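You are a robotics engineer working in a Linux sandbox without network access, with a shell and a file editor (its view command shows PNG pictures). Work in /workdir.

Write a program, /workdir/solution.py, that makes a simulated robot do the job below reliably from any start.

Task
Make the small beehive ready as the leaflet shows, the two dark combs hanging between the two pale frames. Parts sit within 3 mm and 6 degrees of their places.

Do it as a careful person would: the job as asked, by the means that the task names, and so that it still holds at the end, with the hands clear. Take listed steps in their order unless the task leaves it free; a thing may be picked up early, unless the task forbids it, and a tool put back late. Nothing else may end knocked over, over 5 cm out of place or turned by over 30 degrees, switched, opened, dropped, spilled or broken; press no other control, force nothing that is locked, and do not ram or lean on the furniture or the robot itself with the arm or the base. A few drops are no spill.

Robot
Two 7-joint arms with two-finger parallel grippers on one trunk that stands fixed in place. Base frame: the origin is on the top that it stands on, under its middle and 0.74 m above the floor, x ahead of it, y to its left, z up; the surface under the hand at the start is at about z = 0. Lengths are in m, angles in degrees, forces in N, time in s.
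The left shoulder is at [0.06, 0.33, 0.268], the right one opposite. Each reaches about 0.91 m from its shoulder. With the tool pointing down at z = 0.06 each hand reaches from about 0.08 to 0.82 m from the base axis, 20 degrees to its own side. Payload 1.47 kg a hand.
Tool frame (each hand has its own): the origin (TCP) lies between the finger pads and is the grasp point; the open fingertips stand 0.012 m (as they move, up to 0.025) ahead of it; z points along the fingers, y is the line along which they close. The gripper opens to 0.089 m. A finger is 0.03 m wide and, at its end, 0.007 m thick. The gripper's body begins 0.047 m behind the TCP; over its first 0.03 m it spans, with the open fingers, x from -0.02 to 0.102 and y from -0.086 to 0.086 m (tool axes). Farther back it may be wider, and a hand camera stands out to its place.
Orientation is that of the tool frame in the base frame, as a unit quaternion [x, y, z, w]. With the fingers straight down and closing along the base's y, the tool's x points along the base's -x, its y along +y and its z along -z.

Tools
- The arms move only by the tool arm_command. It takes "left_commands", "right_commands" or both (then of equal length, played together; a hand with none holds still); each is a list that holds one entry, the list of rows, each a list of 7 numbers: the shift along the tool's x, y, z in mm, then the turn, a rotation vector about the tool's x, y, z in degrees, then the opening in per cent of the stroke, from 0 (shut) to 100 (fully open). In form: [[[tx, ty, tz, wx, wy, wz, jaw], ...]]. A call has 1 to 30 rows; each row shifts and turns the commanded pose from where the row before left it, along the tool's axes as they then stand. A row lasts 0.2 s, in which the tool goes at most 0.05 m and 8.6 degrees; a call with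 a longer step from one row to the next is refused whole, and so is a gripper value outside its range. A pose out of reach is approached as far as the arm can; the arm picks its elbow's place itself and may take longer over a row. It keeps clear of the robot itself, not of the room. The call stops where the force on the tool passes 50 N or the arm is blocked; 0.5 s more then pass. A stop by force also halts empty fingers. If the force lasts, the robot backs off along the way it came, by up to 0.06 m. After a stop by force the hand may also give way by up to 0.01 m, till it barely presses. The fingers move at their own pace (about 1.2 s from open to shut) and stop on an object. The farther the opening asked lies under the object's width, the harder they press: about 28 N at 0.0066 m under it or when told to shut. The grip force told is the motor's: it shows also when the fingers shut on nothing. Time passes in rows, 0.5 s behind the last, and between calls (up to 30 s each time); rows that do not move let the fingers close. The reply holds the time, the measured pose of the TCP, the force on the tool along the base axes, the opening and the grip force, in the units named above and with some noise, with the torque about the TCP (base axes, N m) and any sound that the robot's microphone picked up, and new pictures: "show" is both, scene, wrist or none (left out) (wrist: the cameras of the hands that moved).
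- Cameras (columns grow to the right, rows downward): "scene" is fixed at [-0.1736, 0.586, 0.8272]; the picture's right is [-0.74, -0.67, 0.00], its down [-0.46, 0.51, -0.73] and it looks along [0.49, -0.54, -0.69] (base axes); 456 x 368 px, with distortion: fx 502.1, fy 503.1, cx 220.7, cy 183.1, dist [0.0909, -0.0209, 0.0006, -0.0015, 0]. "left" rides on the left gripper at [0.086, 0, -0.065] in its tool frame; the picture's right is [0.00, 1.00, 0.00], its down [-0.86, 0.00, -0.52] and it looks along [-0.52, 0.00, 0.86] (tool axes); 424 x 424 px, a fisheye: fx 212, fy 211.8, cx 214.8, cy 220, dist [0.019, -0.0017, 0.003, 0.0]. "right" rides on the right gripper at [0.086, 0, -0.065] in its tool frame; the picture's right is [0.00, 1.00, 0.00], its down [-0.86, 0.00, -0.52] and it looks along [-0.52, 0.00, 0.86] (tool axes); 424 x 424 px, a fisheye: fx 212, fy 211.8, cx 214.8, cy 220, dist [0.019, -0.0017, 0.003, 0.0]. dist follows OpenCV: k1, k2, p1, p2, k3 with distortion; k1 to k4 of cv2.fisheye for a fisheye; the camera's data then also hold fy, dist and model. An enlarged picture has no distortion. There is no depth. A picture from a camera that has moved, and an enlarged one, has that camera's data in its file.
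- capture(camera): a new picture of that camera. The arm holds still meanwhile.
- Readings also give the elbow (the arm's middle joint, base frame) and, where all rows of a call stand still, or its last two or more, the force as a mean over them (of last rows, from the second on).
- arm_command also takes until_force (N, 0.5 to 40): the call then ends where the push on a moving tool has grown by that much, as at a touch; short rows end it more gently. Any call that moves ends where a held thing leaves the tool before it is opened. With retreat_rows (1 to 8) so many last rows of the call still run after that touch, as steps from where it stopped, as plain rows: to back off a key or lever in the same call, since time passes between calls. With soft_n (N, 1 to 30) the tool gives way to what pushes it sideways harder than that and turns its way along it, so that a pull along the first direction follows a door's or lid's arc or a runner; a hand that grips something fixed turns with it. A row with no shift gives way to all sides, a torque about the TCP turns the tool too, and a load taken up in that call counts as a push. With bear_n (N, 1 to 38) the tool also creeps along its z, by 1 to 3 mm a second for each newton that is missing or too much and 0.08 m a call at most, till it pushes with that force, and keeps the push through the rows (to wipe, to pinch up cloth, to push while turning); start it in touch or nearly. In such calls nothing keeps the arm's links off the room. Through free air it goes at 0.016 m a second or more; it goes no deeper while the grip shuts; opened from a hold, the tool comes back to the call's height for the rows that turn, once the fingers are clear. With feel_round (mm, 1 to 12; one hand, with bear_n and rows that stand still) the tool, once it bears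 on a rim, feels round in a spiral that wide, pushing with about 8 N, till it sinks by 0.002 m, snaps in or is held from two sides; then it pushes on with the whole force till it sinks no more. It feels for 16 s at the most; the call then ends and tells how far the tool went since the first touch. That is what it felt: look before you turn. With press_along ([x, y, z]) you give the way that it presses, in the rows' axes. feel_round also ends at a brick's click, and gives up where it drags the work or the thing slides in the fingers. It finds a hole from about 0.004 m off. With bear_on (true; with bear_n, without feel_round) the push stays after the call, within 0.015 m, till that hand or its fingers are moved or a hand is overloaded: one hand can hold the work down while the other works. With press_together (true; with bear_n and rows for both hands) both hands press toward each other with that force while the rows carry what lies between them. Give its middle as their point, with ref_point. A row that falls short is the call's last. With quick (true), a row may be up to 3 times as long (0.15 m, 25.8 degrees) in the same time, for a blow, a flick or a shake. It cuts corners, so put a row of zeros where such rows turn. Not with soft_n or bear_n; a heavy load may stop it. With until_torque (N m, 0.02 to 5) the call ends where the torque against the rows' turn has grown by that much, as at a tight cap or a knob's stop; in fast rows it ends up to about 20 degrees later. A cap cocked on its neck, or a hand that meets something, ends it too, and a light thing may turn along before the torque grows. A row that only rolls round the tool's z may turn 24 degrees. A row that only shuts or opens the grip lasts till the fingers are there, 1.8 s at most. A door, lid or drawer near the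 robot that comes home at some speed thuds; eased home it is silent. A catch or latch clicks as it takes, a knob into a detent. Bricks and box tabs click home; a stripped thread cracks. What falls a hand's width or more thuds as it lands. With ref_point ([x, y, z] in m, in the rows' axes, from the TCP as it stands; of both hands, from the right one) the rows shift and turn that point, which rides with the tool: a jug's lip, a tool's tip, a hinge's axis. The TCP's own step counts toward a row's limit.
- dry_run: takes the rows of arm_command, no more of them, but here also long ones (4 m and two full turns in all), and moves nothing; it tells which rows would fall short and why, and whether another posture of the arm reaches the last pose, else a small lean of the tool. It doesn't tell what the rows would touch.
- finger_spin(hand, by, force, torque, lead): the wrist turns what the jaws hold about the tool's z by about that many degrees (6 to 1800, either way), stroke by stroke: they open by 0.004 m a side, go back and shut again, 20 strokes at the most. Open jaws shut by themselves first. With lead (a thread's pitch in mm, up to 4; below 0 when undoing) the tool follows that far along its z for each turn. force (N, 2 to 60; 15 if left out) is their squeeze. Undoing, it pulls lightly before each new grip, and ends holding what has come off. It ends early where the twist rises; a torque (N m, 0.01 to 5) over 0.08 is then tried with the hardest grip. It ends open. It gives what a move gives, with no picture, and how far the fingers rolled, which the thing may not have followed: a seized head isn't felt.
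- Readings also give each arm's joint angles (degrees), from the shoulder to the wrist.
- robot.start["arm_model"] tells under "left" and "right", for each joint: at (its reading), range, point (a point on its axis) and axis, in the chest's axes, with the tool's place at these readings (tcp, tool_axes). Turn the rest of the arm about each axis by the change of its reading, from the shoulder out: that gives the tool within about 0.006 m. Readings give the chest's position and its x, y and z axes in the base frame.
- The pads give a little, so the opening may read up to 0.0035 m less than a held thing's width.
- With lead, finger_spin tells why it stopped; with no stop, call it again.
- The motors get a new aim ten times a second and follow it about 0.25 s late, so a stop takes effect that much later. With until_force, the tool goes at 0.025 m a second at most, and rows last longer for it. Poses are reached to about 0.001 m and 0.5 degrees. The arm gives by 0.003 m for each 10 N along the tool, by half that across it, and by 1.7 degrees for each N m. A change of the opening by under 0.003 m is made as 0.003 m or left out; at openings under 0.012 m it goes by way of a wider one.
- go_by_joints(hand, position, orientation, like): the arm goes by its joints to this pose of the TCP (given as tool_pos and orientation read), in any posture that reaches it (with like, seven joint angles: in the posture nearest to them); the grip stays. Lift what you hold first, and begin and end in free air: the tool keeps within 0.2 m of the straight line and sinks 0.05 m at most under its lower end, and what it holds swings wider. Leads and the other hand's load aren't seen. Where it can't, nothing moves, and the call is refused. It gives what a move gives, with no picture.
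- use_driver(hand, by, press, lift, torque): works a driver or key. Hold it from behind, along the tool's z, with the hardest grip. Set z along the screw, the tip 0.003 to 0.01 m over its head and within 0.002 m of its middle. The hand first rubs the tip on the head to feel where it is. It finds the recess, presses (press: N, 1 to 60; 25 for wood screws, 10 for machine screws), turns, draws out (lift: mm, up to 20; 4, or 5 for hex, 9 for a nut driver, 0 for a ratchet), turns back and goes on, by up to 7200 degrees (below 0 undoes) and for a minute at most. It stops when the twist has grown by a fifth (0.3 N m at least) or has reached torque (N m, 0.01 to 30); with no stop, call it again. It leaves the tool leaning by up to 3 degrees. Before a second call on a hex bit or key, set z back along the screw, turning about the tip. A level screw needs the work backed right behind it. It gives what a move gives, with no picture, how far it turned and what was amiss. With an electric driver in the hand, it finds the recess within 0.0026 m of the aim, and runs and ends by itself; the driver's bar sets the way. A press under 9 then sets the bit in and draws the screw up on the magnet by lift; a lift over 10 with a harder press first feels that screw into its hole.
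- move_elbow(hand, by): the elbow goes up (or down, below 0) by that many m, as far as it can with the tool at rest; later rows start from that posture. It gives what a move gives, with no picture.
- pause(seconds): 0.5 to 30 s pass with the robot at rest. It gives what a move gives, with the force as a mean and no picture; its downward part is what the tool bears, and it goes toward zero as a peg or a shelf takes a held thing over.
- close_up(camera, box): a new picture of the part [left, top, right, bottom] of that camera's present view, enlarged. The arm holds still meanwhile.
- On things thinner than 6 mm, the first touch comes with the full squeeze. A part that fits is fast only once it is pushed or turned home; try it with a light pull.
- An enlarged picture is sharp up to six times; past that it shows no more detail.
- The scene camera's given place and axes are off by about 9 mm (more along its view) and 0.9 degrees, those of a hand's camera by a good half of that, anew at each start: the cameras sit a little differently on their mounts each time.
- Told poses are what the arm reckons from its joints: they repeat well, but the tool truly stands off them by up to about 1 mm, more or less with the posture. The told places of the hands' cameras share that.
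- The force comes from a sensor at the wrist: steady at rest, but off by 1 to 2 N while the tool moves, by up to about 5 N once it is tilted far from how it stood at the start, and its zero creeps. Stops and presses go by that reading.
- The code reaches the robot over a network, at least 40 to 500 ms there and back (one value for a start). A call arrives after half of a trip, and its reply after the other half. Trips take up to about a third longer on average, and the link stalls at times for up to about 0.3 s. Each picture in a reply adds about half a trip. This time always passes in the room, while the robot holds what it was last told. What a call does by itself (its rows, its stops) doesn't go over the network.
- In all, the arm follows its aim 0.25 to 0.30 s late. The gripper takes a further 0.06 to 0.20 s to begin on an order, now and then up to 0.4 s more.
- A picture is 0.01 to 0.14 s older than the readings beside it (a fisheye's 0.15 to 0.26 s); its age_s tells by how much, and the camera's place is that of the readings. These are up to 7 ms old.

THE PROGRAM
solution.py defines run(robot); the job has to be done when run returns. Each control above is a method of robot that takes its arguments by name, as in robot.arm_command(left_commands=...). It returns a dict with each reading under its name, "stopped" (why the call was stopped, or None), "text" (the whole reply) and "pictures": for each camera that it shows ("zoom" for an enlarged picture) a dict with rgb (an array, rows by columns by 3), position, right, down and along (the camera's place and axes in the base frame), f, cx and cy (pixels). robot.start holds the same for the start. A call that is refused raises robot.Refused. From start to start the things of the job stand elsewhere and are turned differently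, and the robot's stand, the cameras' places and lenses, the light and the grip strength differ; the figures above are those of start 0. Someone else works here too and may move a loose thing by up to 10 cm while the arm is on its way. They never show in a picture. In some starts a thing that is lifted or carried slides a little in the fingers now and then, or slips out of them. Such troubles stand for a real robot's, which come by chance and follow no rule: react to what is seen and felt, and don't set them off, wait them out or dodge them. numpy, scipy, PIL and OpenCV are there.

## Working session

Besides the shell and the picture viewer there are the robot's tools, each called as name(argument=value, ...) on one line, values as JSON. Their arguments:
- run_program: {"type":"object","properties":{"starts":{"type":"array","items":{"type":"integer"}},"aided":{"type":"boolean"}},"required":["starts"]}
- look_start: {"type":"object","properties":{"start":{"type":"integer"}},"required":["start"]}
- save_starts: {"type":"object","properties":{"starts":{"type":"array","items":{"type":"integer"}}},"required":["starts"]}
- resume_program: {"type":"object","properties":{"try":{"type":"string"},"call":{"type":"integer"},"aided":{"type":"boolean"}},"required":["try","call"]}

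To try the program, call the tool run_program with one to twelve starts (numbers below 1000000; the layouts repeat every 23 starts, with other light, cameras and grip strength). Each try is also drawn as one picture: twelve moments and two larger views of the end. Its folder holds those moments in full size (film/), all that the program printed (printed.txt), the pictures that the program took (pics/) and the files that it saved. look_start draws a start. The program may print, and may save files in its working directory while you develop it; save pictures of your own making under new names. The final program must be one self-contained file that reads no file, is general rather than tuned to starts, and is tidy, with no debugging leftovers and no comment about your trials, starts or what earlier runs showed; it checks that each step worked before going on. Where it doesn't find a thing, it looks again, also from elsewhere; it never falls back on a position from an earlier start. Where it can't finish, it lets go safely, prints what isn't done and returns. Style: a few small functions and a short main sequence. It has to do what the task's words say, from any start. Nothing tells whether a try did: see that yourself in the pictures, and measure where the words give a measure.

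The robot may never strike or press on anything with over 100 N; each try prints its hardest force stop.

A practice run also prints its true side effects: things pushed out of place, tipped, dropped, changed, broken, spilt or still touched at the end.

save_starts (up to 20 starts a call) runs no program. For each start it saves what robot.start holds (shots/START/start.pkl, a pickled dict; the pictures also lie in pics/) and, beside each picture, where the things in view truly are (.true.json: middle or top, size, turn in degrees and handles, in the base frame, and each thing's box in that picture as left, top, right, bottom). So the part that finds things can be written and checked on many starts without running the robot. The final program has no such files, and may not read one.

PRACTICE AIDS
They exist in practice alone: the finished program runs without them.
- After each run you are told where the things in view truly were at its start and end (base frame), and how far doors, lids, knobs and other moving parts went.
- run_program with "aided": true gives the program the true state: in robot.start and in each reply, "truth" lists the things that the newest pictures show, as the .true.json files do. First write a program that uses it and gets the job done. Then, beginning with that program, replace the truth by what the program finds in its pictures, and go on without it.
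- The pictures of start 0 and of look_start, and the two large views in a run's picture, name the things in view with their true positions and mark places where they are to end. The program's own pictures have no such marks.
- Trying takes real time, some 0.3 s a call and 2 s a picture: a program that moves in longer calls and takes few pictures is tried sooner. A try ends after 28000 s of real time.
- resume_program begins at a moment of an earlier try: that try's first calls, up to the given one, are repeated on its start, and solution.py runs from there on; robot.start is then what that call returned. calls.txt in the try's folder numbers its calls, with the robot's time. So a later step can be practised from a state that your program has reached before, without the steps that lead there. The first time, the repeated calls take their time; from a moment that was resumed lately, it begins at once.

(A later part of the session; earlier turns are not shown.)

```bash
cd /workdir; cat src/a_geometry.py src/b_models.py
```

```text
"""Assemble the small beehive in the order of its leaflet.

Every thing is a small solid model. It is found by its colours in the hand cameras' pictures
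and then fitted to their edges. Lengths are in mm, angles in degrees, poses are 4 x 4 matrices.
"""
from functools import cached_property, lru_cache
from itertools import permutations, product

import cv2
import numpy as np
from scipy.optimize import least_squares
from scipy.spatial.transform import Rotation

inv = np.linalg.inv
norm = np.linalg.norm


# ---------------------------------------------------------------- geometry

def pose(position=(0, 0, 0), axes=np.eye(3)):
    T = np.eye(4)
    T[:3, :3], T[:3, 3] = axes, position
    return T


def shift(x=0, y=0, z=0):
    return pose((x, y, z))


def twist(step):
    """The pose of a shift and a rotation vector."""
    return pose(step[:3], Rotation.from_rotvec(step[3:], degrees=True).as_matrix())


def turn(axis, angle):
    return twist(angle * np.eye(6)[3 + "xyz".index(axis)])


def between(A, B):
    """The shift and the rotation vector that lead from A to B, in A's axes."""
    T = inv(A) @ B
    return np.r_[T[:3, 3], Rotation.from_matrix(T[:3, :3]).as_rotvec(degrees=True)]


def wrap(angle, period):
    return (angle + period / 2) % period - period / 2


def apply(T, points):
    return np.asarray(points) @ T[:3, :3].T + T[:3, 3]


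def box(x, y, z, colour=None, edges="tbs", T=np.eye(4)):
    """A block between limits (one number means plus and minus). Of its top, bottom and side
    edges those named show in pictures; colour is that of its top."""
    (x0, x1), (y0, y1) = (sorted(v) if np.ndim(v) else (-v, v) for v in (x, y))
    return np.array([[x0, y0], [x1, y0], [x1, y1], [x0, y1]], float), z, colour, edges, T


def disc(radius, z, colour=None, edges="tbs", x=0, y=0):
    angles = np.linspace(0, 2 * np.pi, 20, endpoint=False)
    return np.c_[np.cos(angles), np.sin(angles)] * radius + (x, y), z, colour, edges, np.eye(4)


class Shape:
    """A set of upright prisms: their planes, and points along their edges. It looks the same
    when turned by period, lies on the table as rest says, and shows patches from above."""

    def __init__(self, *solids, density=2, period=360, rest=np.eye(4), patches=None):
        self.solids, self.period, self.rest, self.patches = solids, period, rest, {}
        for outline, (_, top), colour, _, _ in patches or solids:
            if colour:
                self.patches.setdefault((colour, top), []).append(outline)
        planes, samples = [], []
        up = np.array([0, 0, 1.0])
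        for outline, (z0, z1), _, edges, T in solids:
            R = T[:3, :3]
            low, high = (np.c_[outline, np.full(len(outline), z)] for z in (z0, z1))
            sides = np.roll(low, -1, 0) - low
            normals = np.cross(sides, up) / norm(sides, axis=1)[:, None]
            planes.append(np.r_[np.c_[normals, -(normals * low).sum(1)],
                                [[*up, -z1], [*-up, z0]]] @ inv(T))
            for i, normal in enumerate(normals):
                for kind, first, way, other in (("t", high[i], sides[i], up),
                                                ("b", low[i], sides[i], -up),
                                                ("s", low[i], high[i] - low[i], normals[i - 1])):
                    count = max(1, round(density * np.sqrt(norm(way))))
                    samples += [[*apply(T, first + way * (k + 0.5) / count), *R @ way / norm(way),
                                 *R @ normal, *R @ other, kind in edges] for k in range(count)]
        self.first = np.cumsum([0] + [len(p) for p in planes[:-1]])
        self.planes = np.concatenate(planes)
        self.points, self.ways, self.left, self.right, shown = np.split(np.array(samples),
                                                                        [3, 6, 9, 12], axis=1)
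        self.shown = shown[:, 0] > 0
        self.low, self.high = self.points.min(0), self.points.max(0)
        self.middle = (self.low + self.high) / 2
        self.radius = norm(self.high - self.middle)

    def heights(self, points):
        return points @ self.planes[:, :3].T + self.planes[:, 3]

    def distance(self, points):
        """About how far each point lies outside."""
        return np.maximum.reduceat(self.heights(points), self.first, axis=1).min(1)

    def hides(self, eye, points):
        """Which points the shape hides from the eye."""
        here, there = self.heights(points) + 0.2, self.heights(eye) + 0.2
        part = here / (here - there + 1e-9)
        enter = np.maximum.reduceat(np.where(here > there, part, 0), self.first, axis=1)
        leave = np.minimum.reduceat(np.where(here <= there, part, 1), self.first, axis=1)
        return (np.maximum(enter, 0) < leave).any(1)

    def facing(self, eye):
        """The edge points that face the eye; of round sides only the outline."""
        left, right = (((eye - self.points) * n).sum(1) > 0 for n in (self.left, self.right))
        sharp = (self.left * self.right).sum(1) < 0.5
        return np.flatnonzero(self.shown & np.where(sharp, left | right, left != right))


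class Thing:
    """A shape at a pose. It moves with its carrier, if it has one."""

    def __init__(self, name, shape, local=None, carrier=None):
        self.name, self.shape, self.local, self.carrier = name, shape, local, carrier

    @property
    def T(self):
        return self.carrier.T @ self.local if self.carrier else self.local

    @T.setter
    def T(self, T):
        self.local = inv(self.carrier.T) @ T if self.carrier else T

    def rest_on(self, carrier):
        T, self.carrier = self.T, carrier
        self.T = T

    @property
    def middle(self):
        return apply(self.T, self.shape.middle)

    @property
    def points(self):
        return apply(self.T, self.shape.points)

    def hides(self, eye, points):
        back = inv(self.T)
        return self.shape.hides(apply(back, eye), apply(back, points))

    def distance(self, points):
        return self.shape.distance(apply(inv(self.T), points))

    def distance_to_box(self, points):
        local = apply(inv(self.T), points)
        return np.maximum(local - self.shape.high, self.shape.low - local).max(1)

# ---------------------------------------------------------------- the things

SIDES = (1, -1)
ROUND = 18      # the period of round things
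FRAME_PLACES = (23, -13, -49, -85)
HOLDER_PLACES = (100, 60, 20, -20)

HIVE = Shape(
    *[solid for s in SIDES for solid in (
        box(123, (s * 62.2, s * 68), (12.5, 120), "green"),
        box((s * 117.3, s * 123), 62.2, (12.5, 120), "green"),
        box((s * 107.2, s * 117.3), 58.1, (12, 112)),
        box(117.3, (s * 58.1, s * 62.2), (12, 112)),
        box(107.2, (s * 52.2, s * 58.1), (12, 100.5)),
        *[box(x, (s * 52.3, s * 57.7), (100.5, 106.8))
          for x in ((33.3, 107), (-2.7, 12.5), (-38.7, -23.5), (-74.7, -59.5), (-107, -95.5))],
        *[box(x, (s * 46.5, s * 52.2), (12, 99.5)) for x in ((39.9, 44.7), (51.3, 56.1))],
        box((-40 + s * 26.3, -40 + s * 32), (-76.5, -68), (11.5, 49.5)),
        box((-40 + s * 19.1, -40 + s * 26.3), (-76.5, -73.7), (11.5, 49.5)))],
    box(123, 68, (0, 12.5), edges="s"),
    box((-80, 0), (-97, -68), (0, 11.5)), density=1.5)

HOLDER = Shape(
    box(120, 63.7, (0, 12)),
    *[solid for s in SIDES for solid in (
        box((-44, 120), (s * 50.5, s * 62), (86, 96)),
        *[box((x - 5, x + 5), (s * 50.5, s * 62), (12, 86), edges="") for x in (-39, 115)],
        *[box((x - 3, x + 3), (s * 50.5, s * 63), (96, 101), edges="") for x in (-40, 0, 40, 80)],
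        *[box((x + s * 3.6, x + s * 8.3), 19.7, (12, 34)) for x in (-104.8, -67.5)])], density=1.5)
FULL_HOLDER = Shape(*HOLDER.solids, box((-70, -65), 51, (12, 110)),
                    *[box((x - 9.5, x + 9.5), 57, (96, 106), "comb pale") for x in HOLDER_PLACES],
                    *[box((x - 4, x + 4), 48, (18, 96), edges="") for x in HOLDER_PLACES], density=1.5)
COMB = Shape(box(10, 57, (78, 88), "comb"), box(6, 48, (0, 78)), period=180)
FOUNDATION = Shape(box(9, 57, (78, 88), "pale"), box(6, 48, (0, 78)), period=180)
EXCLUDER = Shape(box(2.5, 43.7, (0, 98), "metal", "t"), *[box(2.5, (s * 44.2, s * 51), (0, 98)) for s in SIDES], period=180)
TROUGH = Shape(
    *[solid for s in SIDES for solid in (
        box((s * 21.1, s * 23.4), 50, (0, 69.5)),
        box(21.1, (s * 47.7, s * 50), (0, 69.5), edges="t"))],
    box(20.5, 2.4, (2, 97)), box(23.4, 50, (0, 2.3), edges="b"),
    period=180, patches=[box(19, (s * 5, s * 45), (0, 66), "shade") for s in SIDES])
FLOAT = Shape(box(18.8, 18.8, (0, 10), "cork"), disc(6, (10, 89), "cork"), period=90)
SLIDE = Shape(box(25, (-4, 0), (0, 60)), box(7.3, (-18, -4), (40, 60)),
              rest=shift(z=5) @ turn("x", 71) @ shift(0, 9, -30), patches=[box(25, 28, (0, 13), "yellow")])
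CROWN = Shape(box(116, 61, (0, 8), "pale"), box((11, 25), 41, (8, 23)),
              disc(13.5, (8, 8.01), edges="t", x=81.5), disc(8, (8, 8.01), edges="t", x=-31))
BUNG = Shape(disc(12.5, (0, 5.5)), disc(18, (5.5, 17.7)), disc(16, (17.7, 20), "cork", "t"), density=1, period=ROUND)
CAGE = Shape(disc(7, (0, 38)), disc(12, (38, 52)), disc(10, (52, 54), "yellow", "t"), density=1, period=ROUND)
ROOF = Shape(box(135, 80, (35, 37), "metal"), box(133, 78, (0, 35)), box(59, 9.5, (37, 57), "red"),
             period=180)
CAGE_STAND = Shape(box(18, 52, (0, 8), "pale cork"), disc(12, (8, 50), y=-35))
LEAFLET = Shape(
    box(210, (0, 3), (0, 297), T=shift(y=-96) @ turn("x", -27)),
    box(210, (3, 40), (0, 297), edges="", T=shift(y=-96) @ turn("x", -27)),
    box(210, (0, 96), (0, 150), edges=""), density=1.5,
    patches=[box(210, (-96, -90), (0, 6), "paper"),
             *[box((s * 202, s * 210), (z / 2 - 116, z / 2 - 76), (0, z), "paper") for s in SIDES for z in (45, 120)]])
STAND = Shape(*[disc(radius, z, x=60, y=330 * s) for s in SIDES for radius, z in ((64, (0, 180)), (85, (180, 340)))],
              disc(52, (0, 70)), box((-120, 64), 34, (0, 105)), box((-80, 20), 20, (105, 350)), density=0.7)


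def fingertip(gap):
    """How far the fingertips stand ahead of the tool's origin."""
    return np.sqrt(55 ** 2 - (gap / 2 - 9) ** 2) - 30


@lru_cache(maxsize=None)
def fingers_shape(gap):
    tip, half = fingertip(gap), gap / 2
    return Shape(*[solid for s in SIDES for solid in (
        box(15, (s * half, s * (half + 7)), (tip - 40, tip)),
        box(8, (s * half, s * (half + 14)), (tip - 42, tip - 9)),
        box(15, (s * half, s * (half + 30)), (-47, tip - 42)),
        box(15, (s * half, s * (half + 52)), (-75, tip - 58)))], box((-20, 30), 50, (-100, -47)), density=1)


WRIST = Shape(box(37, 50, (-150, -100)), box((-56, -30), 17, (-122, -80)), box(44, 44, (-300, -150)),
              box((30, 115), 15, (-125, -90)), box((76, 115), 15, (-100, -62)), density=0.8)
```

```bash
cd /workdir; cat src/c_vision.py
```

```text
# ---------------------------------------------------------------- seeing

# Red, green and blue as multiples of the table's, and how much the tint may differ from that.
COLOURS = {
    "green": ((0.62, 0.85, 0.83), (0.45, 0.11, 0.10)),
    "yellow": ((1.37, 1.23, 0.58), (0.35, 0.12, 0.22)),
    "comb": ((1.37, 0.81, 0.62), (0.30, 0.13, 0.10)),
    "red": ((1.04, 0.51, 0.49), (0.30, 0.18, 0.10)),
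    "pale": ((1.45, 1.40, 1.19), (0.17, 0.08, 0.06)),
    "cork": ((1.07, 0.93, 0.72), (0.22, 0.06, 0.07)),
    "metal": ((0.92, 0.99, 1.10), (0.30, 0.05, 0.05)),
    "shade": ((0.41, 0.42, 0.43), (0.30, 0.06, 0.07)),
    "paper": ((1.20, 1.23, 1.30), (0.30, 0.04, 0.04)),
}
CELL = 3
GRID = np.stack(np.meshgrid(np.arange(-90, 800, CELL), np.arange(-960, 880, CELL), [0],
                            indexing="ij"), -1)[:, :, 0]


def sample(image, pixels):
    return cv2.remap(image, pixels.astype(np.float32), None, cv2.INTER_LINEAR,
                     borderMode=cv2.BORDER_REPLICATE)


class Camera:
    """What is learnt of a hand camera: how it truly sits, and how it sees the table."""

    def __init__(self):
        self.mount, self.table = np.eye(4), None

    def tint(self, rgb):
        """Brightness, red over green and green over blue, as logarithms against the table."""
        logs = np.log((np.minimum(rgb, 255) / self.table + 0.1) / 1.1)
        return np.float32(logs @ [[1 / 3, 1, 0], [1 / 3, -1, 1], [1 / 3, 0, -1]])


class View:
    """One picture, with the hand as it then stood."""

    def __init__(self, picture, camera, hand):
        self.rgb, self.camera, self.hand = picture["rgb"], camera, hand
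        axes = np.transpose([picture[k] for k in ("right", "down", "along")])
        self.told = pose(np.multiply(picture["position"], 1000), Rotation.from_matrix(axes).as_matrix())
        self.fisheye = picture["dist"] if picture.get("model") == "fisheye" else None
        self.focal = np.array([picture["f"], picture.get("fy", picture["f"])])
        self.centre = np.array([picture["cx"], picture["cy"]]) - 0.5

    @property
    def T(self):
        return self.told @ self.camera.mount

    @cached_property
    def tint(self):
        return self.camera.tint(cv2.GaussianBlur(np.float32(self.rgb), (0, 0), 0.7))

    def likeness(self, colours):
        """How much each pixel looks like one of the colours named."""
        apart = [(self.tint - self.camera.tint(self.camera.table * ratio)) / spread
                 for ratio, spread in map(COLOURS.get, colours.split())]
        return np.float32(np.exp(-0.5 * np.square(apart).sum(-1).min(0)))

    def project(self, points):
        local = apply(inv(self.T), points)
        flat, depth = local[..., :2], local[..., 2:]
        if self.fisheye is None:
            return self.centre + self.focal * flat / np.maximum(depth, 1)
        off = norm(flat, axis=-1, keepdims=True) + 1e-9
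        angle = np.arctan2(off, depth)
        bent = angle * np.polyval([*self.fisheye[::-1], 1], angle ** 2)
        return self.centre + self.focal * flat * bent / off

    def inside(self, pixels):
        middle = (np.array(self.rgb.shape[1::-1]) - 1) / 2
        inside = (abs(pixels - middle) < middle - 3).all(-1)
        if self.fisheye is not None:
            inside &= norm(pixels - self.centre, axis=-1) < 1.09 * self.focal[0]
        return inside

    def uncovered(self, things):
        """A mask of the pixels that show neither the hand nor one of these things."""
        mask = np.ones(self.rgb.shape[:2], np.float32)
        for thing in (self.hand, *things):
            for outline, heights, _, _, T in thing.shape.solids:
                if thing.shape is not HOLDER or heights[1] > 12:
                    ring = np.linspace(outline, np.roll(outline, 1, 0), 4).reshape(-1, 2)
                    points = apply(thing.T @ T, [(*p, z) for p in ring for z in heights])
                    pixels = self.project(points).clip(-2000, 2000).round().astype(np.int32)
                    cv2.fillConvexPoly(mask, cv2.convexHull(pixels), 0)
        return mask


def table_colour(views):
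    """The commonest colour in the middle of the work place."""
    points = GRID[50:210:3, 200:440:3]
    pixels = np.concatenate([sample(v.rgb, at)[v.inside(at)] for v in views
                             for at in [v.project(points)]]) + 1.0
    colour = np.median(pixels, axis=0)
    for _ in range(5):
        logs = np.log(pixels / colour)
        apart = abs(logs - 0.8 * logs.mean(1, keepdims=True)).sum(1)
        colour = np.median(pixels[apart < np.median(apart)], axis=0)
    return colour


def colour_map(views, masks, colour, z):
    """How much each place at this height looks like the colour, over all views."""
    points = GRID + (0, 0, z)
    total, weights = 0, 0.1
    for view, mask in zip(views, masks):
        pixels, rays = view.project(points), view.T[:3, 3] - points
        weight = view.inside(pixels) * sample(mask, pixels) * (rays[..., 2] / norm(rays, axis=-1)) ** 6
        total = total + weight * sample(view.likeness(colour), pixels)
        weights = weights + weight
    return np.float32(total / weights)


def stencil(outlines, yaw, size):
    """A filter that answers to a colour inside the outlines and none of it just round them."""
    image = np.zeros((2 * size + 1,) * 2, np.uint8)
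    for outline in outlines:
        cells = outline @ turn("z", yaw)[:2, :2].T / CELL + size
        cv2.fillConvexPoly(image, np.int32(cells[:, ::-1] * 16), 1, shift=4)
    ring = cv2.dilate(image, np.ones((7, 7), np.uint8)) - image
    return np.float32(image / image.sum() - ring / ring.sum())


def suggest(shape, views, known, yaws):
    """The likeliest poses of a shape on the table, by its colour patches, each with its score."""
    masks = [view.uncovered(known) for view in views]
    maps = [colour_map(views, masks, *patch) for patch in shape.patches]
    size = int(shape.radius * 1.2 / CELL) + 5
    found, best = [], []
    for yaw in yaws:
        score = sum(cv2.filter2D(image, -1, stencil(outlines, yaw, size), borderType=cv2.BORDER_CONSTANT)
                    for image, outlines in zip(maps, shape.patches.values())) / len(maps)
        peaks = np.argwhere((score == cv2.dilate(score, np.ones((9, 9)))) & (score > 0.08))
        found += [(score[i, j], GRID[i, j], yaw) for i, j in peaks]
    for score, place, yaw in sorted(found, key=lambda f: -f[0]):
        if len(best) == 6 or best and score < best[0][0] / 2:
            break
        if all(norm(place - other) > 20 or abs(wrap(yaw - turned, shape.period)) > 45 for _, other, turned in best):
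            best.append((score, place, yaw))
    return [(score, shift(*place) @ turn("z", yaw) @ shape.rest) for score, place, yaw in best]


class Trace:
    """A thing's edge points that a view should show, and the picture's edges across them."""

    def __init__(self, thing, view, others):
        self.thing, self.view, shape = thing, view, thing.shape
        eye = view.T[:3, 3]
        seen = shape.facing(apply(inv(thing.T), eye))
        seen = seen[view.inside(view.project(apply(thing.T, shape.points[seen])))]
        outside = apply(thing.T, shape.points + 0.3 * (shape.left + shape.right))
        for cover in (thing, view.hand, *others):
            seen = seen[~cover.hides(eye, outside[seen])]
        self.points = shape.points[seen]
        self.pixels = view.project(apply(thing.T, self.points))
        along = view.project(apply(thing.T, self.points + shape.ways[seen])) - self.pixels
        self.along = along / (norm(along, axis=1, keepdims=True) + 1e-9)
        self.across = self.along[:, ::-1] * (-1, 1)

    def offsets(self):
        """How far across its edge each point has come since the trace was made."""
        now = self.view.project(apply(self.thing.T, self.points))
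        return ((now - self.pixels) * self.across).sum(1)

    def edges(self, reach):
        """Strength and place of the edges along each point's normal, by half pixels."""
        steps = np.arange(-2 * reach - 2, 2 * reach + 3) / 2
        line = self.pixels[:, None] + self.across[:, None] * steps[:, None]
        tint = sum(sample(self.view.tint, line + k * self.along[:, None]) for k in (-1.5, 0, 1.5)) / 3
        slope = norm((tint[:, 2:] - tint[:, :-2]) * (1, 1.5, 1.5), axis=2)
        before, here, after = slope[:, :-2], slope[:, 1:-1], slope[:, 2:]
        strength = np.clip(here / 0.05 - 0.25, 0, 1) * ((here > before) & (here >= after))
        return strength, steps[2:-2] + (before - after) / np.minimum(before - 2 * here + after, -1e-6) / 4


def traces(thing, views, others):
    return [trace for view in views for trace in [Trace(thing, view, others)] if len(trace.points)]


def linearise(place, state, marks):
    """How the marks' offsets change with each entry of the state."""
    columns = []
    for nudge in np.eye(len(state)) * 0.01:
        place(state + nudge)
        columns.append(np.concatenate([mark.offsets() for mark in marks]) / 0.01)
    place(state)
    return np.array(columns)


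def importance(slopes):
    """Weights that sum to one and favour the points which alone fix some part of the pose."""
    leverage = (slopes * np.linalg.solve(slopes @ slopes.T + 30 * np.eye(len(slopes)), slopes)).sum(0)
    return (leverage / leverage.sum() + 1 / len(leverage)) / 2


def search(marks, slopes):
    """The step, within about two units each way, that puts the most points on edges."""
    size = np.percentile(norm(slopes, axis=0), 90)
    reach = int(np.clip(2.5 * size, 4, 60))
    strength = np.float32(np.concatenate([mark.edges(reach)[0] for mark in marks]))
    rows = np.arange(0, len(strength), 1 + len(strength) // 700)
    weights = importance(slopes[:, rows])
    draws, best = np.random.default_rng(0).normal(size=(3000, len(slopes))), 0
    draws[0] = 0
    for scale in (1, 0.35, 0.12):
        blur = max(2, 0.35 * size * scale)
        soft = np.minimum(cv2.GaussianBlur(strength, (0, 1), blur) * 2.5 * blur, 1)
        steps = best + draws * scale
        columns = np.rint(2 * (steps @ slopes[:, rows] + reach)).astype(int).clip(0, 4 * reach)
        best = steps[np.argmax(soft[rows, columns] @ weights - 0.006 * (steps ** 2).sum(1))]
    return best


def settle(marks, slopes, state, reach):
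    """The step that draws the points to their nearest edges, and the share that then lies on one."""
    strength, places = (np.concatenate(a) for a in zip(*[mark.edges(reach) for mark in marks]))
    nearest = np.argmax(strength * np.exp(-(places / reach) ** 2), axis=1)
    strength, places = (a[np.arange(len(a)), nearest] for a in (strength, places))
    step = np.zeros(len(state))
    for _ in range(6):
        weights = strength / (1 + ((step @ slopes - places) / (reach / 4)) ** 2)
        step = np.linalg.solve(slopes * weights @ slopes.T + np.eye(len(state)),
                               slopes * weights @ places - state)
    return step, strength * np.exp(-(step @ slopes - places) ** 2) @ importance(slopes)


def fit(thing, views, spread, others=(), axes=None, searches=2, camera=None):
    """Fit the thing's pose, and a camera's mount if given, to the views. The pose may be off by
    spread along and about axes (upright ones through its middle). Gives the share of edges met."""
    start, axes = thing.T, shift(*thing.middle) if axes is None else axes
    mount = camera and camera.mount
    others = [other for other in others if other is not thing]

    def place(state):
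        thing.T = axes @ twist(state[:6] * spread) @ inv(axes) @ start
        if camera:
            camera.mount = mount @ twist(state[6:] * (3, 3, 3, 0.5, 0.5, 0.5))

    state, share = np.zeros(12 if camera else 6), 0
    for stage, reach in enumerate([0] * searches + [3, 2, 2]):
        marks = traces(thing, views, others)
        if sum(len(mark.points) for mark in marks) < 12:
            return 0
        slopes = linearise(place, state, marks)
        if reach:
            step, share = settle(marks, slopes, state, reach)
        else:
            step = search(marks, slopes / 3 ** stage) / 3 ** stage
        state = state + step
        place(state)
    return share


def find(thing, views, known, yaws=None):
    """Look for a thing in views from above. Gives the share of its edges met."""
    step = 5 if thing.shape.radius > 100 else 18
    best = 0, 0, None
    for score, thing.T in suggest(thing.shape, views, known, yaws or range(0, thing.shape.period, step)):
        near = sorted(views, key=lambda view: norm((view.T - thing.T)[:2, 3]))[:4]
        share = fit(thing, near, (5, 5, 3, 0, 0, 0.6 * step), known, searches=1)
        best = max(best, (score * share ** 2, share, thing.T), key=lambda entry: entry[0])
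    _, share, thing.T = best
    return share


def calibrate(camera, hive, close, wide):
    """Learn how a camera sits, so that its close and wide views of the hive agree."""
    start, corners = shift(z=-hive.T[2, 3]) @ hive.T, hive.shape.points[::50]
    seen = []
    for view in close:
        hive.T = start
        fit(hive, [view], (6, 6, 4, 0.4, 0.4, 1), searches=3)
        seen.append(inv(view.T) @ hive.T)

    def misses(state):
        camera.mount, hive.T = twist(state[:6]), start @ shift(*state[6:8]) @ turn("z", state[8])
        apart = [apply(view.T @ T, corners) - apply(hive.T, corners) for view, T in zip(close, seen)]
        return np.r_[np.ravel(apart), state[:6] * (0.3, 0.3, 0.3, 4, 4, 4)]

    misses(least_squares(misses, np.zeros(9)).x)
    return fit(hive, close + wide, (2, 2, 0, 0, 0, 0.5), searches=0, camera=camera)
```

```bash
cd /workdir; cat src/d_arm.py src/e_plan.py
```

```text
# ---------------------------------------------------------------- moving

class Trouble(Exception):
    """A step did not work as planned."""


class Chain:
    """An arm's joints: where they put the tool, and which angles reach a pose."""

    def __init__(self, model, chest, side):
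        self.side, self.start, self.limits = side, np.radians(model["at"]), np.radians(model["range"])
        self.points = 1000 * np.add(model["point"], chest)
        self.axes = model["axis"] / norm(model["axis"], axis=1)[:, None]
        self.tool = pose(1000 * np.add(model["tcp"], chest),
                         Rotation.from_matrix(np.transpose(model["tool_axes"])).as_matrix())
        self.shoulder = self.points[0]

    def forward(self, angles):
        """The tool's pose, and a point on each joint's axis with its direction."""
        turns = Rotation.from_rotvec(self.axes * (angles - self.start)[:, None]).as_matrix()
        R, origin, points, axes = np.eye(3), np.zeros(3), [], []
        for part, point, axis in zip(turns, self.points, self.axes):
            points.append(R @ point + origin)
            axes.append(R @ axis)
            R = R @ part
            origin = points[-1] - R @ point
        return pose(origin, R) @ self.tool, np.array(points), np.array(axes)

    def solve(self, goal, angles=None):
        """Angles for the pose with the elbow up, well within the joints' ranges; else None."""
        if angles is None:
            wrist = apply(goal, (0, 0, -250)) - self.shoulder
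            bearing, yaw = np.arctan2(wrist[1], wrist[0]), np.arctan2(-goal[0, 1], goal[1, 1])
            roll = (bearing - yaw) % (2 * np.pi) - np.pi
            angles = np.array([self.side * bearing, 0, 0, 2.1, 0, 1, self.side * roll])
        weights = np.array([1, 1, 0.2, 1, 1, 1, 1])
        for _ in range(25):
            T, points, axes = self.forward(angles)
            miss = np.r_[(goal - T)[:3, 3] / 300,
                         Rotation.from_matrix(goal[:3, :3] @ T[:3, :3].T).as_rotvec()]
            if abs(miss).max() < 0.002:
                spare = np.minimum(angles - self.limits[:, 0], self.limits[:, 1] - angles)
                return angles if spare.min() > 0.08 and angles[3] > 0.6 else None
            slopes = np.r_[np.cross(axes, T[:3, 3] - points).T / 300, axes.T] * weights
            step = weights * (slopes.T @ np.linalg.solve(slopes @ slopes.T + 1e-3 * np.eye(6), miss))
            angles = angles + step * min(1, 0.5 / abs(step).max())
        return None


class Arm:
    """One arm with its camera. Its pose is that of its tool."""

    def __init__(self, robot, name, side):
        self.robot, self.name, self.side = robot, name, side
        self.chain = Chain(robot.start["arm_model"][name], robot.start["chest position"], -side)
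        self.camera, self.opening, self.load = Camera(), 89, None
        self.note(robot.start)
        self.first = View(robot.start["pictures"][name], self.camera, self.hand[0])

    def note(self, reply):
        position, orientation, gap, angles = (reply[f"{self.name}_{reading}"] for reading in (
            "tool_pos", "orientation", "finger_gap", "joint angles"))
        self.T = pose(np.multiply(position, 1000), Rotation.from_quat(orientation).as_matrix())
        self.gap, self.angles = 1000 * gap, np.radians(angles)
        self.hand = hand_at(self.T, self.gap)

    def call(self, control, **arguments):
        try:
            reply = getattr(self.robot, control)(**arguments)
        except self.robot.Refused as refusal:
            raise Trouble(f"the {self.name} arm refused to move: {refusal}") from refusal
        self.note(reply)
        return reply

    def play(self, rows, **options):
        """Play rows of shifts and turns. Tells whether nothing stopped them."""
        rows = [[*map(float, row), min(100, self.opening / 0.889)] for row in rows]
        return not any(self.call("arm_command", **{self.name + "_commands": [rows[i:i + 30]]}, **options)["stopped"]
                       for i in range(0, len(rows), 30))

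    def move(self, goal, step=20, **options):
        """Go straight to a pose, so many mm a row. Tells whether nothing stopped the arm."""
        way = between(self.T, goal)
        count = 1 + int(max(norm(way[:3]) / step, norm(way[3:]) / 5))
        way /= count
        return self.play([[*way[:3] @ twist(way * i)[:3, :3], *way[3:]] for i in range(count)], **options)

    def slide(self, way, step=20, **options):
        return self.move(shift(*way) @ self.T, step, **options)

    def align(self, goal, point=(0, 0, 20)):
        """Come to a pose in free air, and bring this point of the tool to its place exactly.
        The motors take whole millimetres and half degrees."""
        free = self.move(goal)
        for _ in range(3):
            miss = between(self.T, goal)
            if free and abs(miss[3:]).max() > 0.35:
                free = self.move(self.T @ twist(miss * (0, 0, 0, 0.6, 0.6, 0.6)))
        for _ in range(2):
            miss = apply(goal, point) - apply(self.T, point)
            if free and abs(miss[:2]).max() > 0.6:
                free = self.slide(miss.round())
        if not free or norm(between(self.T, goal)) > 4:
            raise Trouble(f"the {self.name} arm did not reach its place")

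    def jump(self, angles):
        T = self.chain.forward(angles)[0]
        if self.call("go_by_joints", hand=self.name, position=(T[:3, 3] / 1000).tolist(),
                     orientation=Rotation.from_matrix(T[:3, :3]).as_quat().tolist(),
                     like=np.degrees(angles).tolist())["stopped"]:
            raise Trouble(f"the {self.name} arm met something")

    def grip(self, opening):
        self.opening = opening
        self.play([np.zeros(6)])

    def look(self, points=None):
        """A picture taken at rest; enlarged round the points, if given."""
        self.call("pause", seconds=0.5)
        if points is None:
            picture = self.robot.capture(camera=self.name)["pictures"][self.name]
        else:
            pixels = self.first.project(apply(self.first.hand.T @ inv(self.T), points))
            low, high = pixels.min(0).clip(50, 374), pixels.max(0).clip(50, 374)
            half = max(35, (high - low).max() / 2 + 20)
            corners = np.r_[(low + high) / 2 - half, (low + high) / 2 + half].clip(0, 424)
            picture = self.robot.close_up(camera=self.name, box=corners.astype(int).tolist())["pictures"]["zoom"]
        return View(picture, self.camera, self.hand[0])

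# ---------------------------------------------------------------- planning

CARRY = 155     # whatever travels keeps above this height
HIGH = np.radians([-25, 0, 105, 0, 100])    # the middle joints in a high posture, tool down


def down(yaw, lean=0):
    """The tool pointing down; a positive lean puts its camera on the upper side."""
    return turn("z", yaw) @ turn("y", 180 + lean)


class Grasp:
    """The tool's pose on a part, given by where the middle of the fingertips lies."""

    def __init__(self, tips, width, cost=0, margin=6):
        self.T, self.width, self.cost = tips @ shift(z=-fingertip(width)), width, cost
        self.gap = max(14, round(width + margin))


def grasps(top, width, depth, yaws, leans, aside=0, margin=8, T=np.eye(4)):
    """Grasps from above whose lowest corner reaches that deep under the point top."""
    return [Grasp(T @ shift(*top) @ shift(z=(15 - aside) * abs(np.sin(np.radians(lean))) - depth)
                  @ down(yaw, lean) @ shift(x=aside * np.sign(lean)), width, abs(lean), margin)
            for yaw in yaws for lean in sorted({*leans, *np.negative(leans)})]


def room(mover, things):
    """The least distance from a thing to the table and to other things."""
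    points = mover.points
    least = points[:, 2].min()
    for thing in things:
        near = points[thing.distance_to_box(points) < 30]
        if len(near):
            theirs = thing.points[mover.distance_to_box(thing.points) < 30]
            least = min(least, thing.distance(near).min(), mover.distance(theirs).min(initial=30))
    return least


def hand_at(T, gap):
    return Thing("fingers", fingers_shape(round(gap)), T), Thing("wrist", WRIST, T)


def lowest(*things):
    return min(thing.points[:, 2].min() for thing in things)


def backed(T, gap):
    """The pose drawn back along the tool till the hand is over everything."""
    return T @ shift(z=-max(60, (CARRY - lowest(*hand_at(T, gap))) / -T[2, 2]))


def lifted(T, grasp, shape):
    """The pose raised till the hand and its load are over everything."""
    load = Thing("load", shape, T @ inv(grasp))
    return shift(z=max(25, CARRY - lowest(load, *hand_at(T, 20)))) @ T


def strain(chain, poses, gap, things):
    """How awkward it is to pass through these poses; infinite where the arm can't."""
    angles, worst = None, 0
    for T in poses:
        angles = chain.solve(T, angles)
        if angles is None:
            return np.inf
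        elbow, roll = np.degrees(angles[[3, 6]])
        worst = max(worst, max(elbow - 160, 60 - elbow, 0) + max(abs(roll) - 140, 0) / 3)
    fingers, wrist = (min(room(part, things) for part in parts)
                      for parts in zip(*[hand_at(T, gap) for T in poses]))
    if fingers < -1 or wrist < 4:
        return np.inf
    return worst + 3 * max(0, 8 - fingers) + 1.5 * max(0, 30 - wrist)


def station(chain, shape, T, grasp, things):
    """The strain of taking up or setting down a part at T."""
    tool = T @ grasp.T
    if tool[2, 2] > -0.25:
        return np.inf
    poses = tool, tool @ shift(z=-50), backed(tool, grasp.gap), lifted(tool, grasp.T, shape)
    return strain(chain, poses, grasp.gap, things)


def choose(arms, shape, start, choices, goals, things, failed=()):
    """The easiest (strain, arm, grasp, goal) to bring a part from start to one of the goals."""
    best = np.inf, None, None, None
    for grasp, arm in product(sorted(choices, key=lambda g: g.cost), arms):
        cost = grasp.cost + 25 * list(failed).count((arm, grasp))
        if cost < best[0]:
            cost += station(arm.chain, shape, start, grasp, things)
        for goal in goals if cost < best[0] else ():
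            total = cost + station(arm.chain, shape, goal, grasp, things)
            if total < best[0]:
                best = total, arm, grasp, goal
    return best


def clear(arm, start, end, things):
    """Whether the hand and its load keep high and free while the joints go from start to end."""
    for angles in np.linspace(start, end, 3 + int(abs(end - start).max() / 0.1))[1:-1]:
        T = arm.chain.forward(angles)[0]
        movers = [*hand_at(T, arm.gap)] + ([Thing("load", arm.load.shape, T @ arm.load.local)] if arm.load else [])
        if lowest(*movers) < CARRY - 15 or min(room(mover, things) for mover in movers) < 12:
            return False
    return True


def route(arm, goal, things):
    """Joint angles that lead to the goal: straight, or by way of high postures."""
    end = arm.chain.solve(goal)
    if end is None:
        raise Trouble(f"the {arm.name} arm can't reach there")
    ends = arm.angles, end
    raised = [arm.chain.solve(shift(z=90) @ arm.chain.forward(angles)[0], angles) for angles in ends]
    high = [np.r_[angles[0], HIGH, angles[6]] for angles in ends]
    for stops in ([], raised[:1], raised[1:], raised, high[:1], high[1:], high,
                  [raised[0], *high], [*high, raised[1]], [raised[0], *high, raised[1]]):
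        if all(angles is not None for angles in stops) and all(
                clear(arm, a, b, things) for a, b in zip([arm.angles, *stops], [*stops, end])):
            return [*stops, end]
    raise Trouble(f"the {arm.name} arm has no free way")


ALL_ROUND = range(0, 360, 30)
GRASPS = {
    EXCLUDER: grasps((0, 0, 98), 5, 17, (90, 270), (0, 12, 24)),
    TROUGH: grasps((0, 0, 97), 4.8, 20, (0, 180), (0, 12, 24)),
    FLOAT: grasps((0, 0, 90), 12, 16, (0, 90, 180, 270), (0, 12, 24), aside=5),
    COMB: grasps((0, 0, 88), 20, 7.5, (90, 270), (0, 10), margin=5),
    FOUNDATION: grasps((0, 0, 88), 18, 7.5, (90, 270), (0, 10), margin=5),
    CROWN: grasps((18, 0, 23), 14, 13, (90, 270), (0, 12, 24)),
    BUNG: grasps((0, 0, 20), 36, 12.5, ALL_ROUND, (0, 12, 24, 32), aside=7),
    CAGE: grasps((0, 0, 54), 24, 14, ALL_ROUND, (0, 12, 24, 32), aside=7),
    ROOF: grasps((0, 0, 57), 19, 17, (0, 180), (0, 12, 24)),
    SLIDE: [Grasp(shift(0, -21, 44) @ turn("x", lean) @ down(yaw), 14.6, abs(lean - 10) + (yaw == 270) * 40)
            for lean in (0, 10, 20, 30) for yaw in (90, 270)],
}
SIDE_EDGES = [grasp for y in (-8, -18)
              for grasp in grasps((0, y, 15), 50, 12, (90, 270), (0, 12, 24, 36), margin=10, T=inv(SLIDE.rest))]


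def meeting(giver, edges, taker, knob, things):
    """The easiest (strain, pose of the slide) at which one hand can take it from the other."""
    up, across = (way / norm(way) for way in (-(edges.T + knob.T)[:3, 2], giver.side * (knob.T - edges.T)[:3, 2]))
    upright = pose(axes=[np.cross(across, up), across, up]) @ shift(0, 9, -48)
    best = np.inf, None
    for x, yaw, tilt in product((380, 320), (0, -30, 30), (0, -20, 20)):
        T = shift(x, 0, 270) @ turn("z", yaw) @ turn("x", tilt) @ upright
        cost = 0
        for arm, own, other in ((giver, edges, knob), (taker, knob, edges)):
            if cost < best[0]:
                cost += strain(arm.chain, (T @ own.T, T @ own.T @ shift(z=-80)), own.gap,
                               [*things, *hand_at(T @ other.T, other.width)])
        if cost < best[0]:
            best = cost, T
    return best


def choose_handover(arms, start, goal, things):
    """The easiest (strain, giver, its grasp, taker, its grasp, meeting) to turn the slide upright."""
    best = np.inf, None, None, None, None, None
    for giver, taker in permutations(arms):
        offers = [sorted([(cost, grasp) for grasp in choices
                          for cost in [grasp.cost + station(arm.chain, SLIDE, T, grasp, things)] if cost < np.inf],
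                         key=lambda offer: offer[0])
                  for arm, T, choices in ((giver, start, SIDE_EDGES), (taker, goal, GRASPS[SLIDE]))]
        for (first, edges), (second, knob) in product(offers[0][:8], offers[1][:3]):
            if first + second + 15 < best[0]:
                cost, T = meeting(giver, edges, taker, knob, things)
                if first + second + cost < best[0]:
                    best = first + second + cost, giver, edges, taker, knob, T
    return best
```

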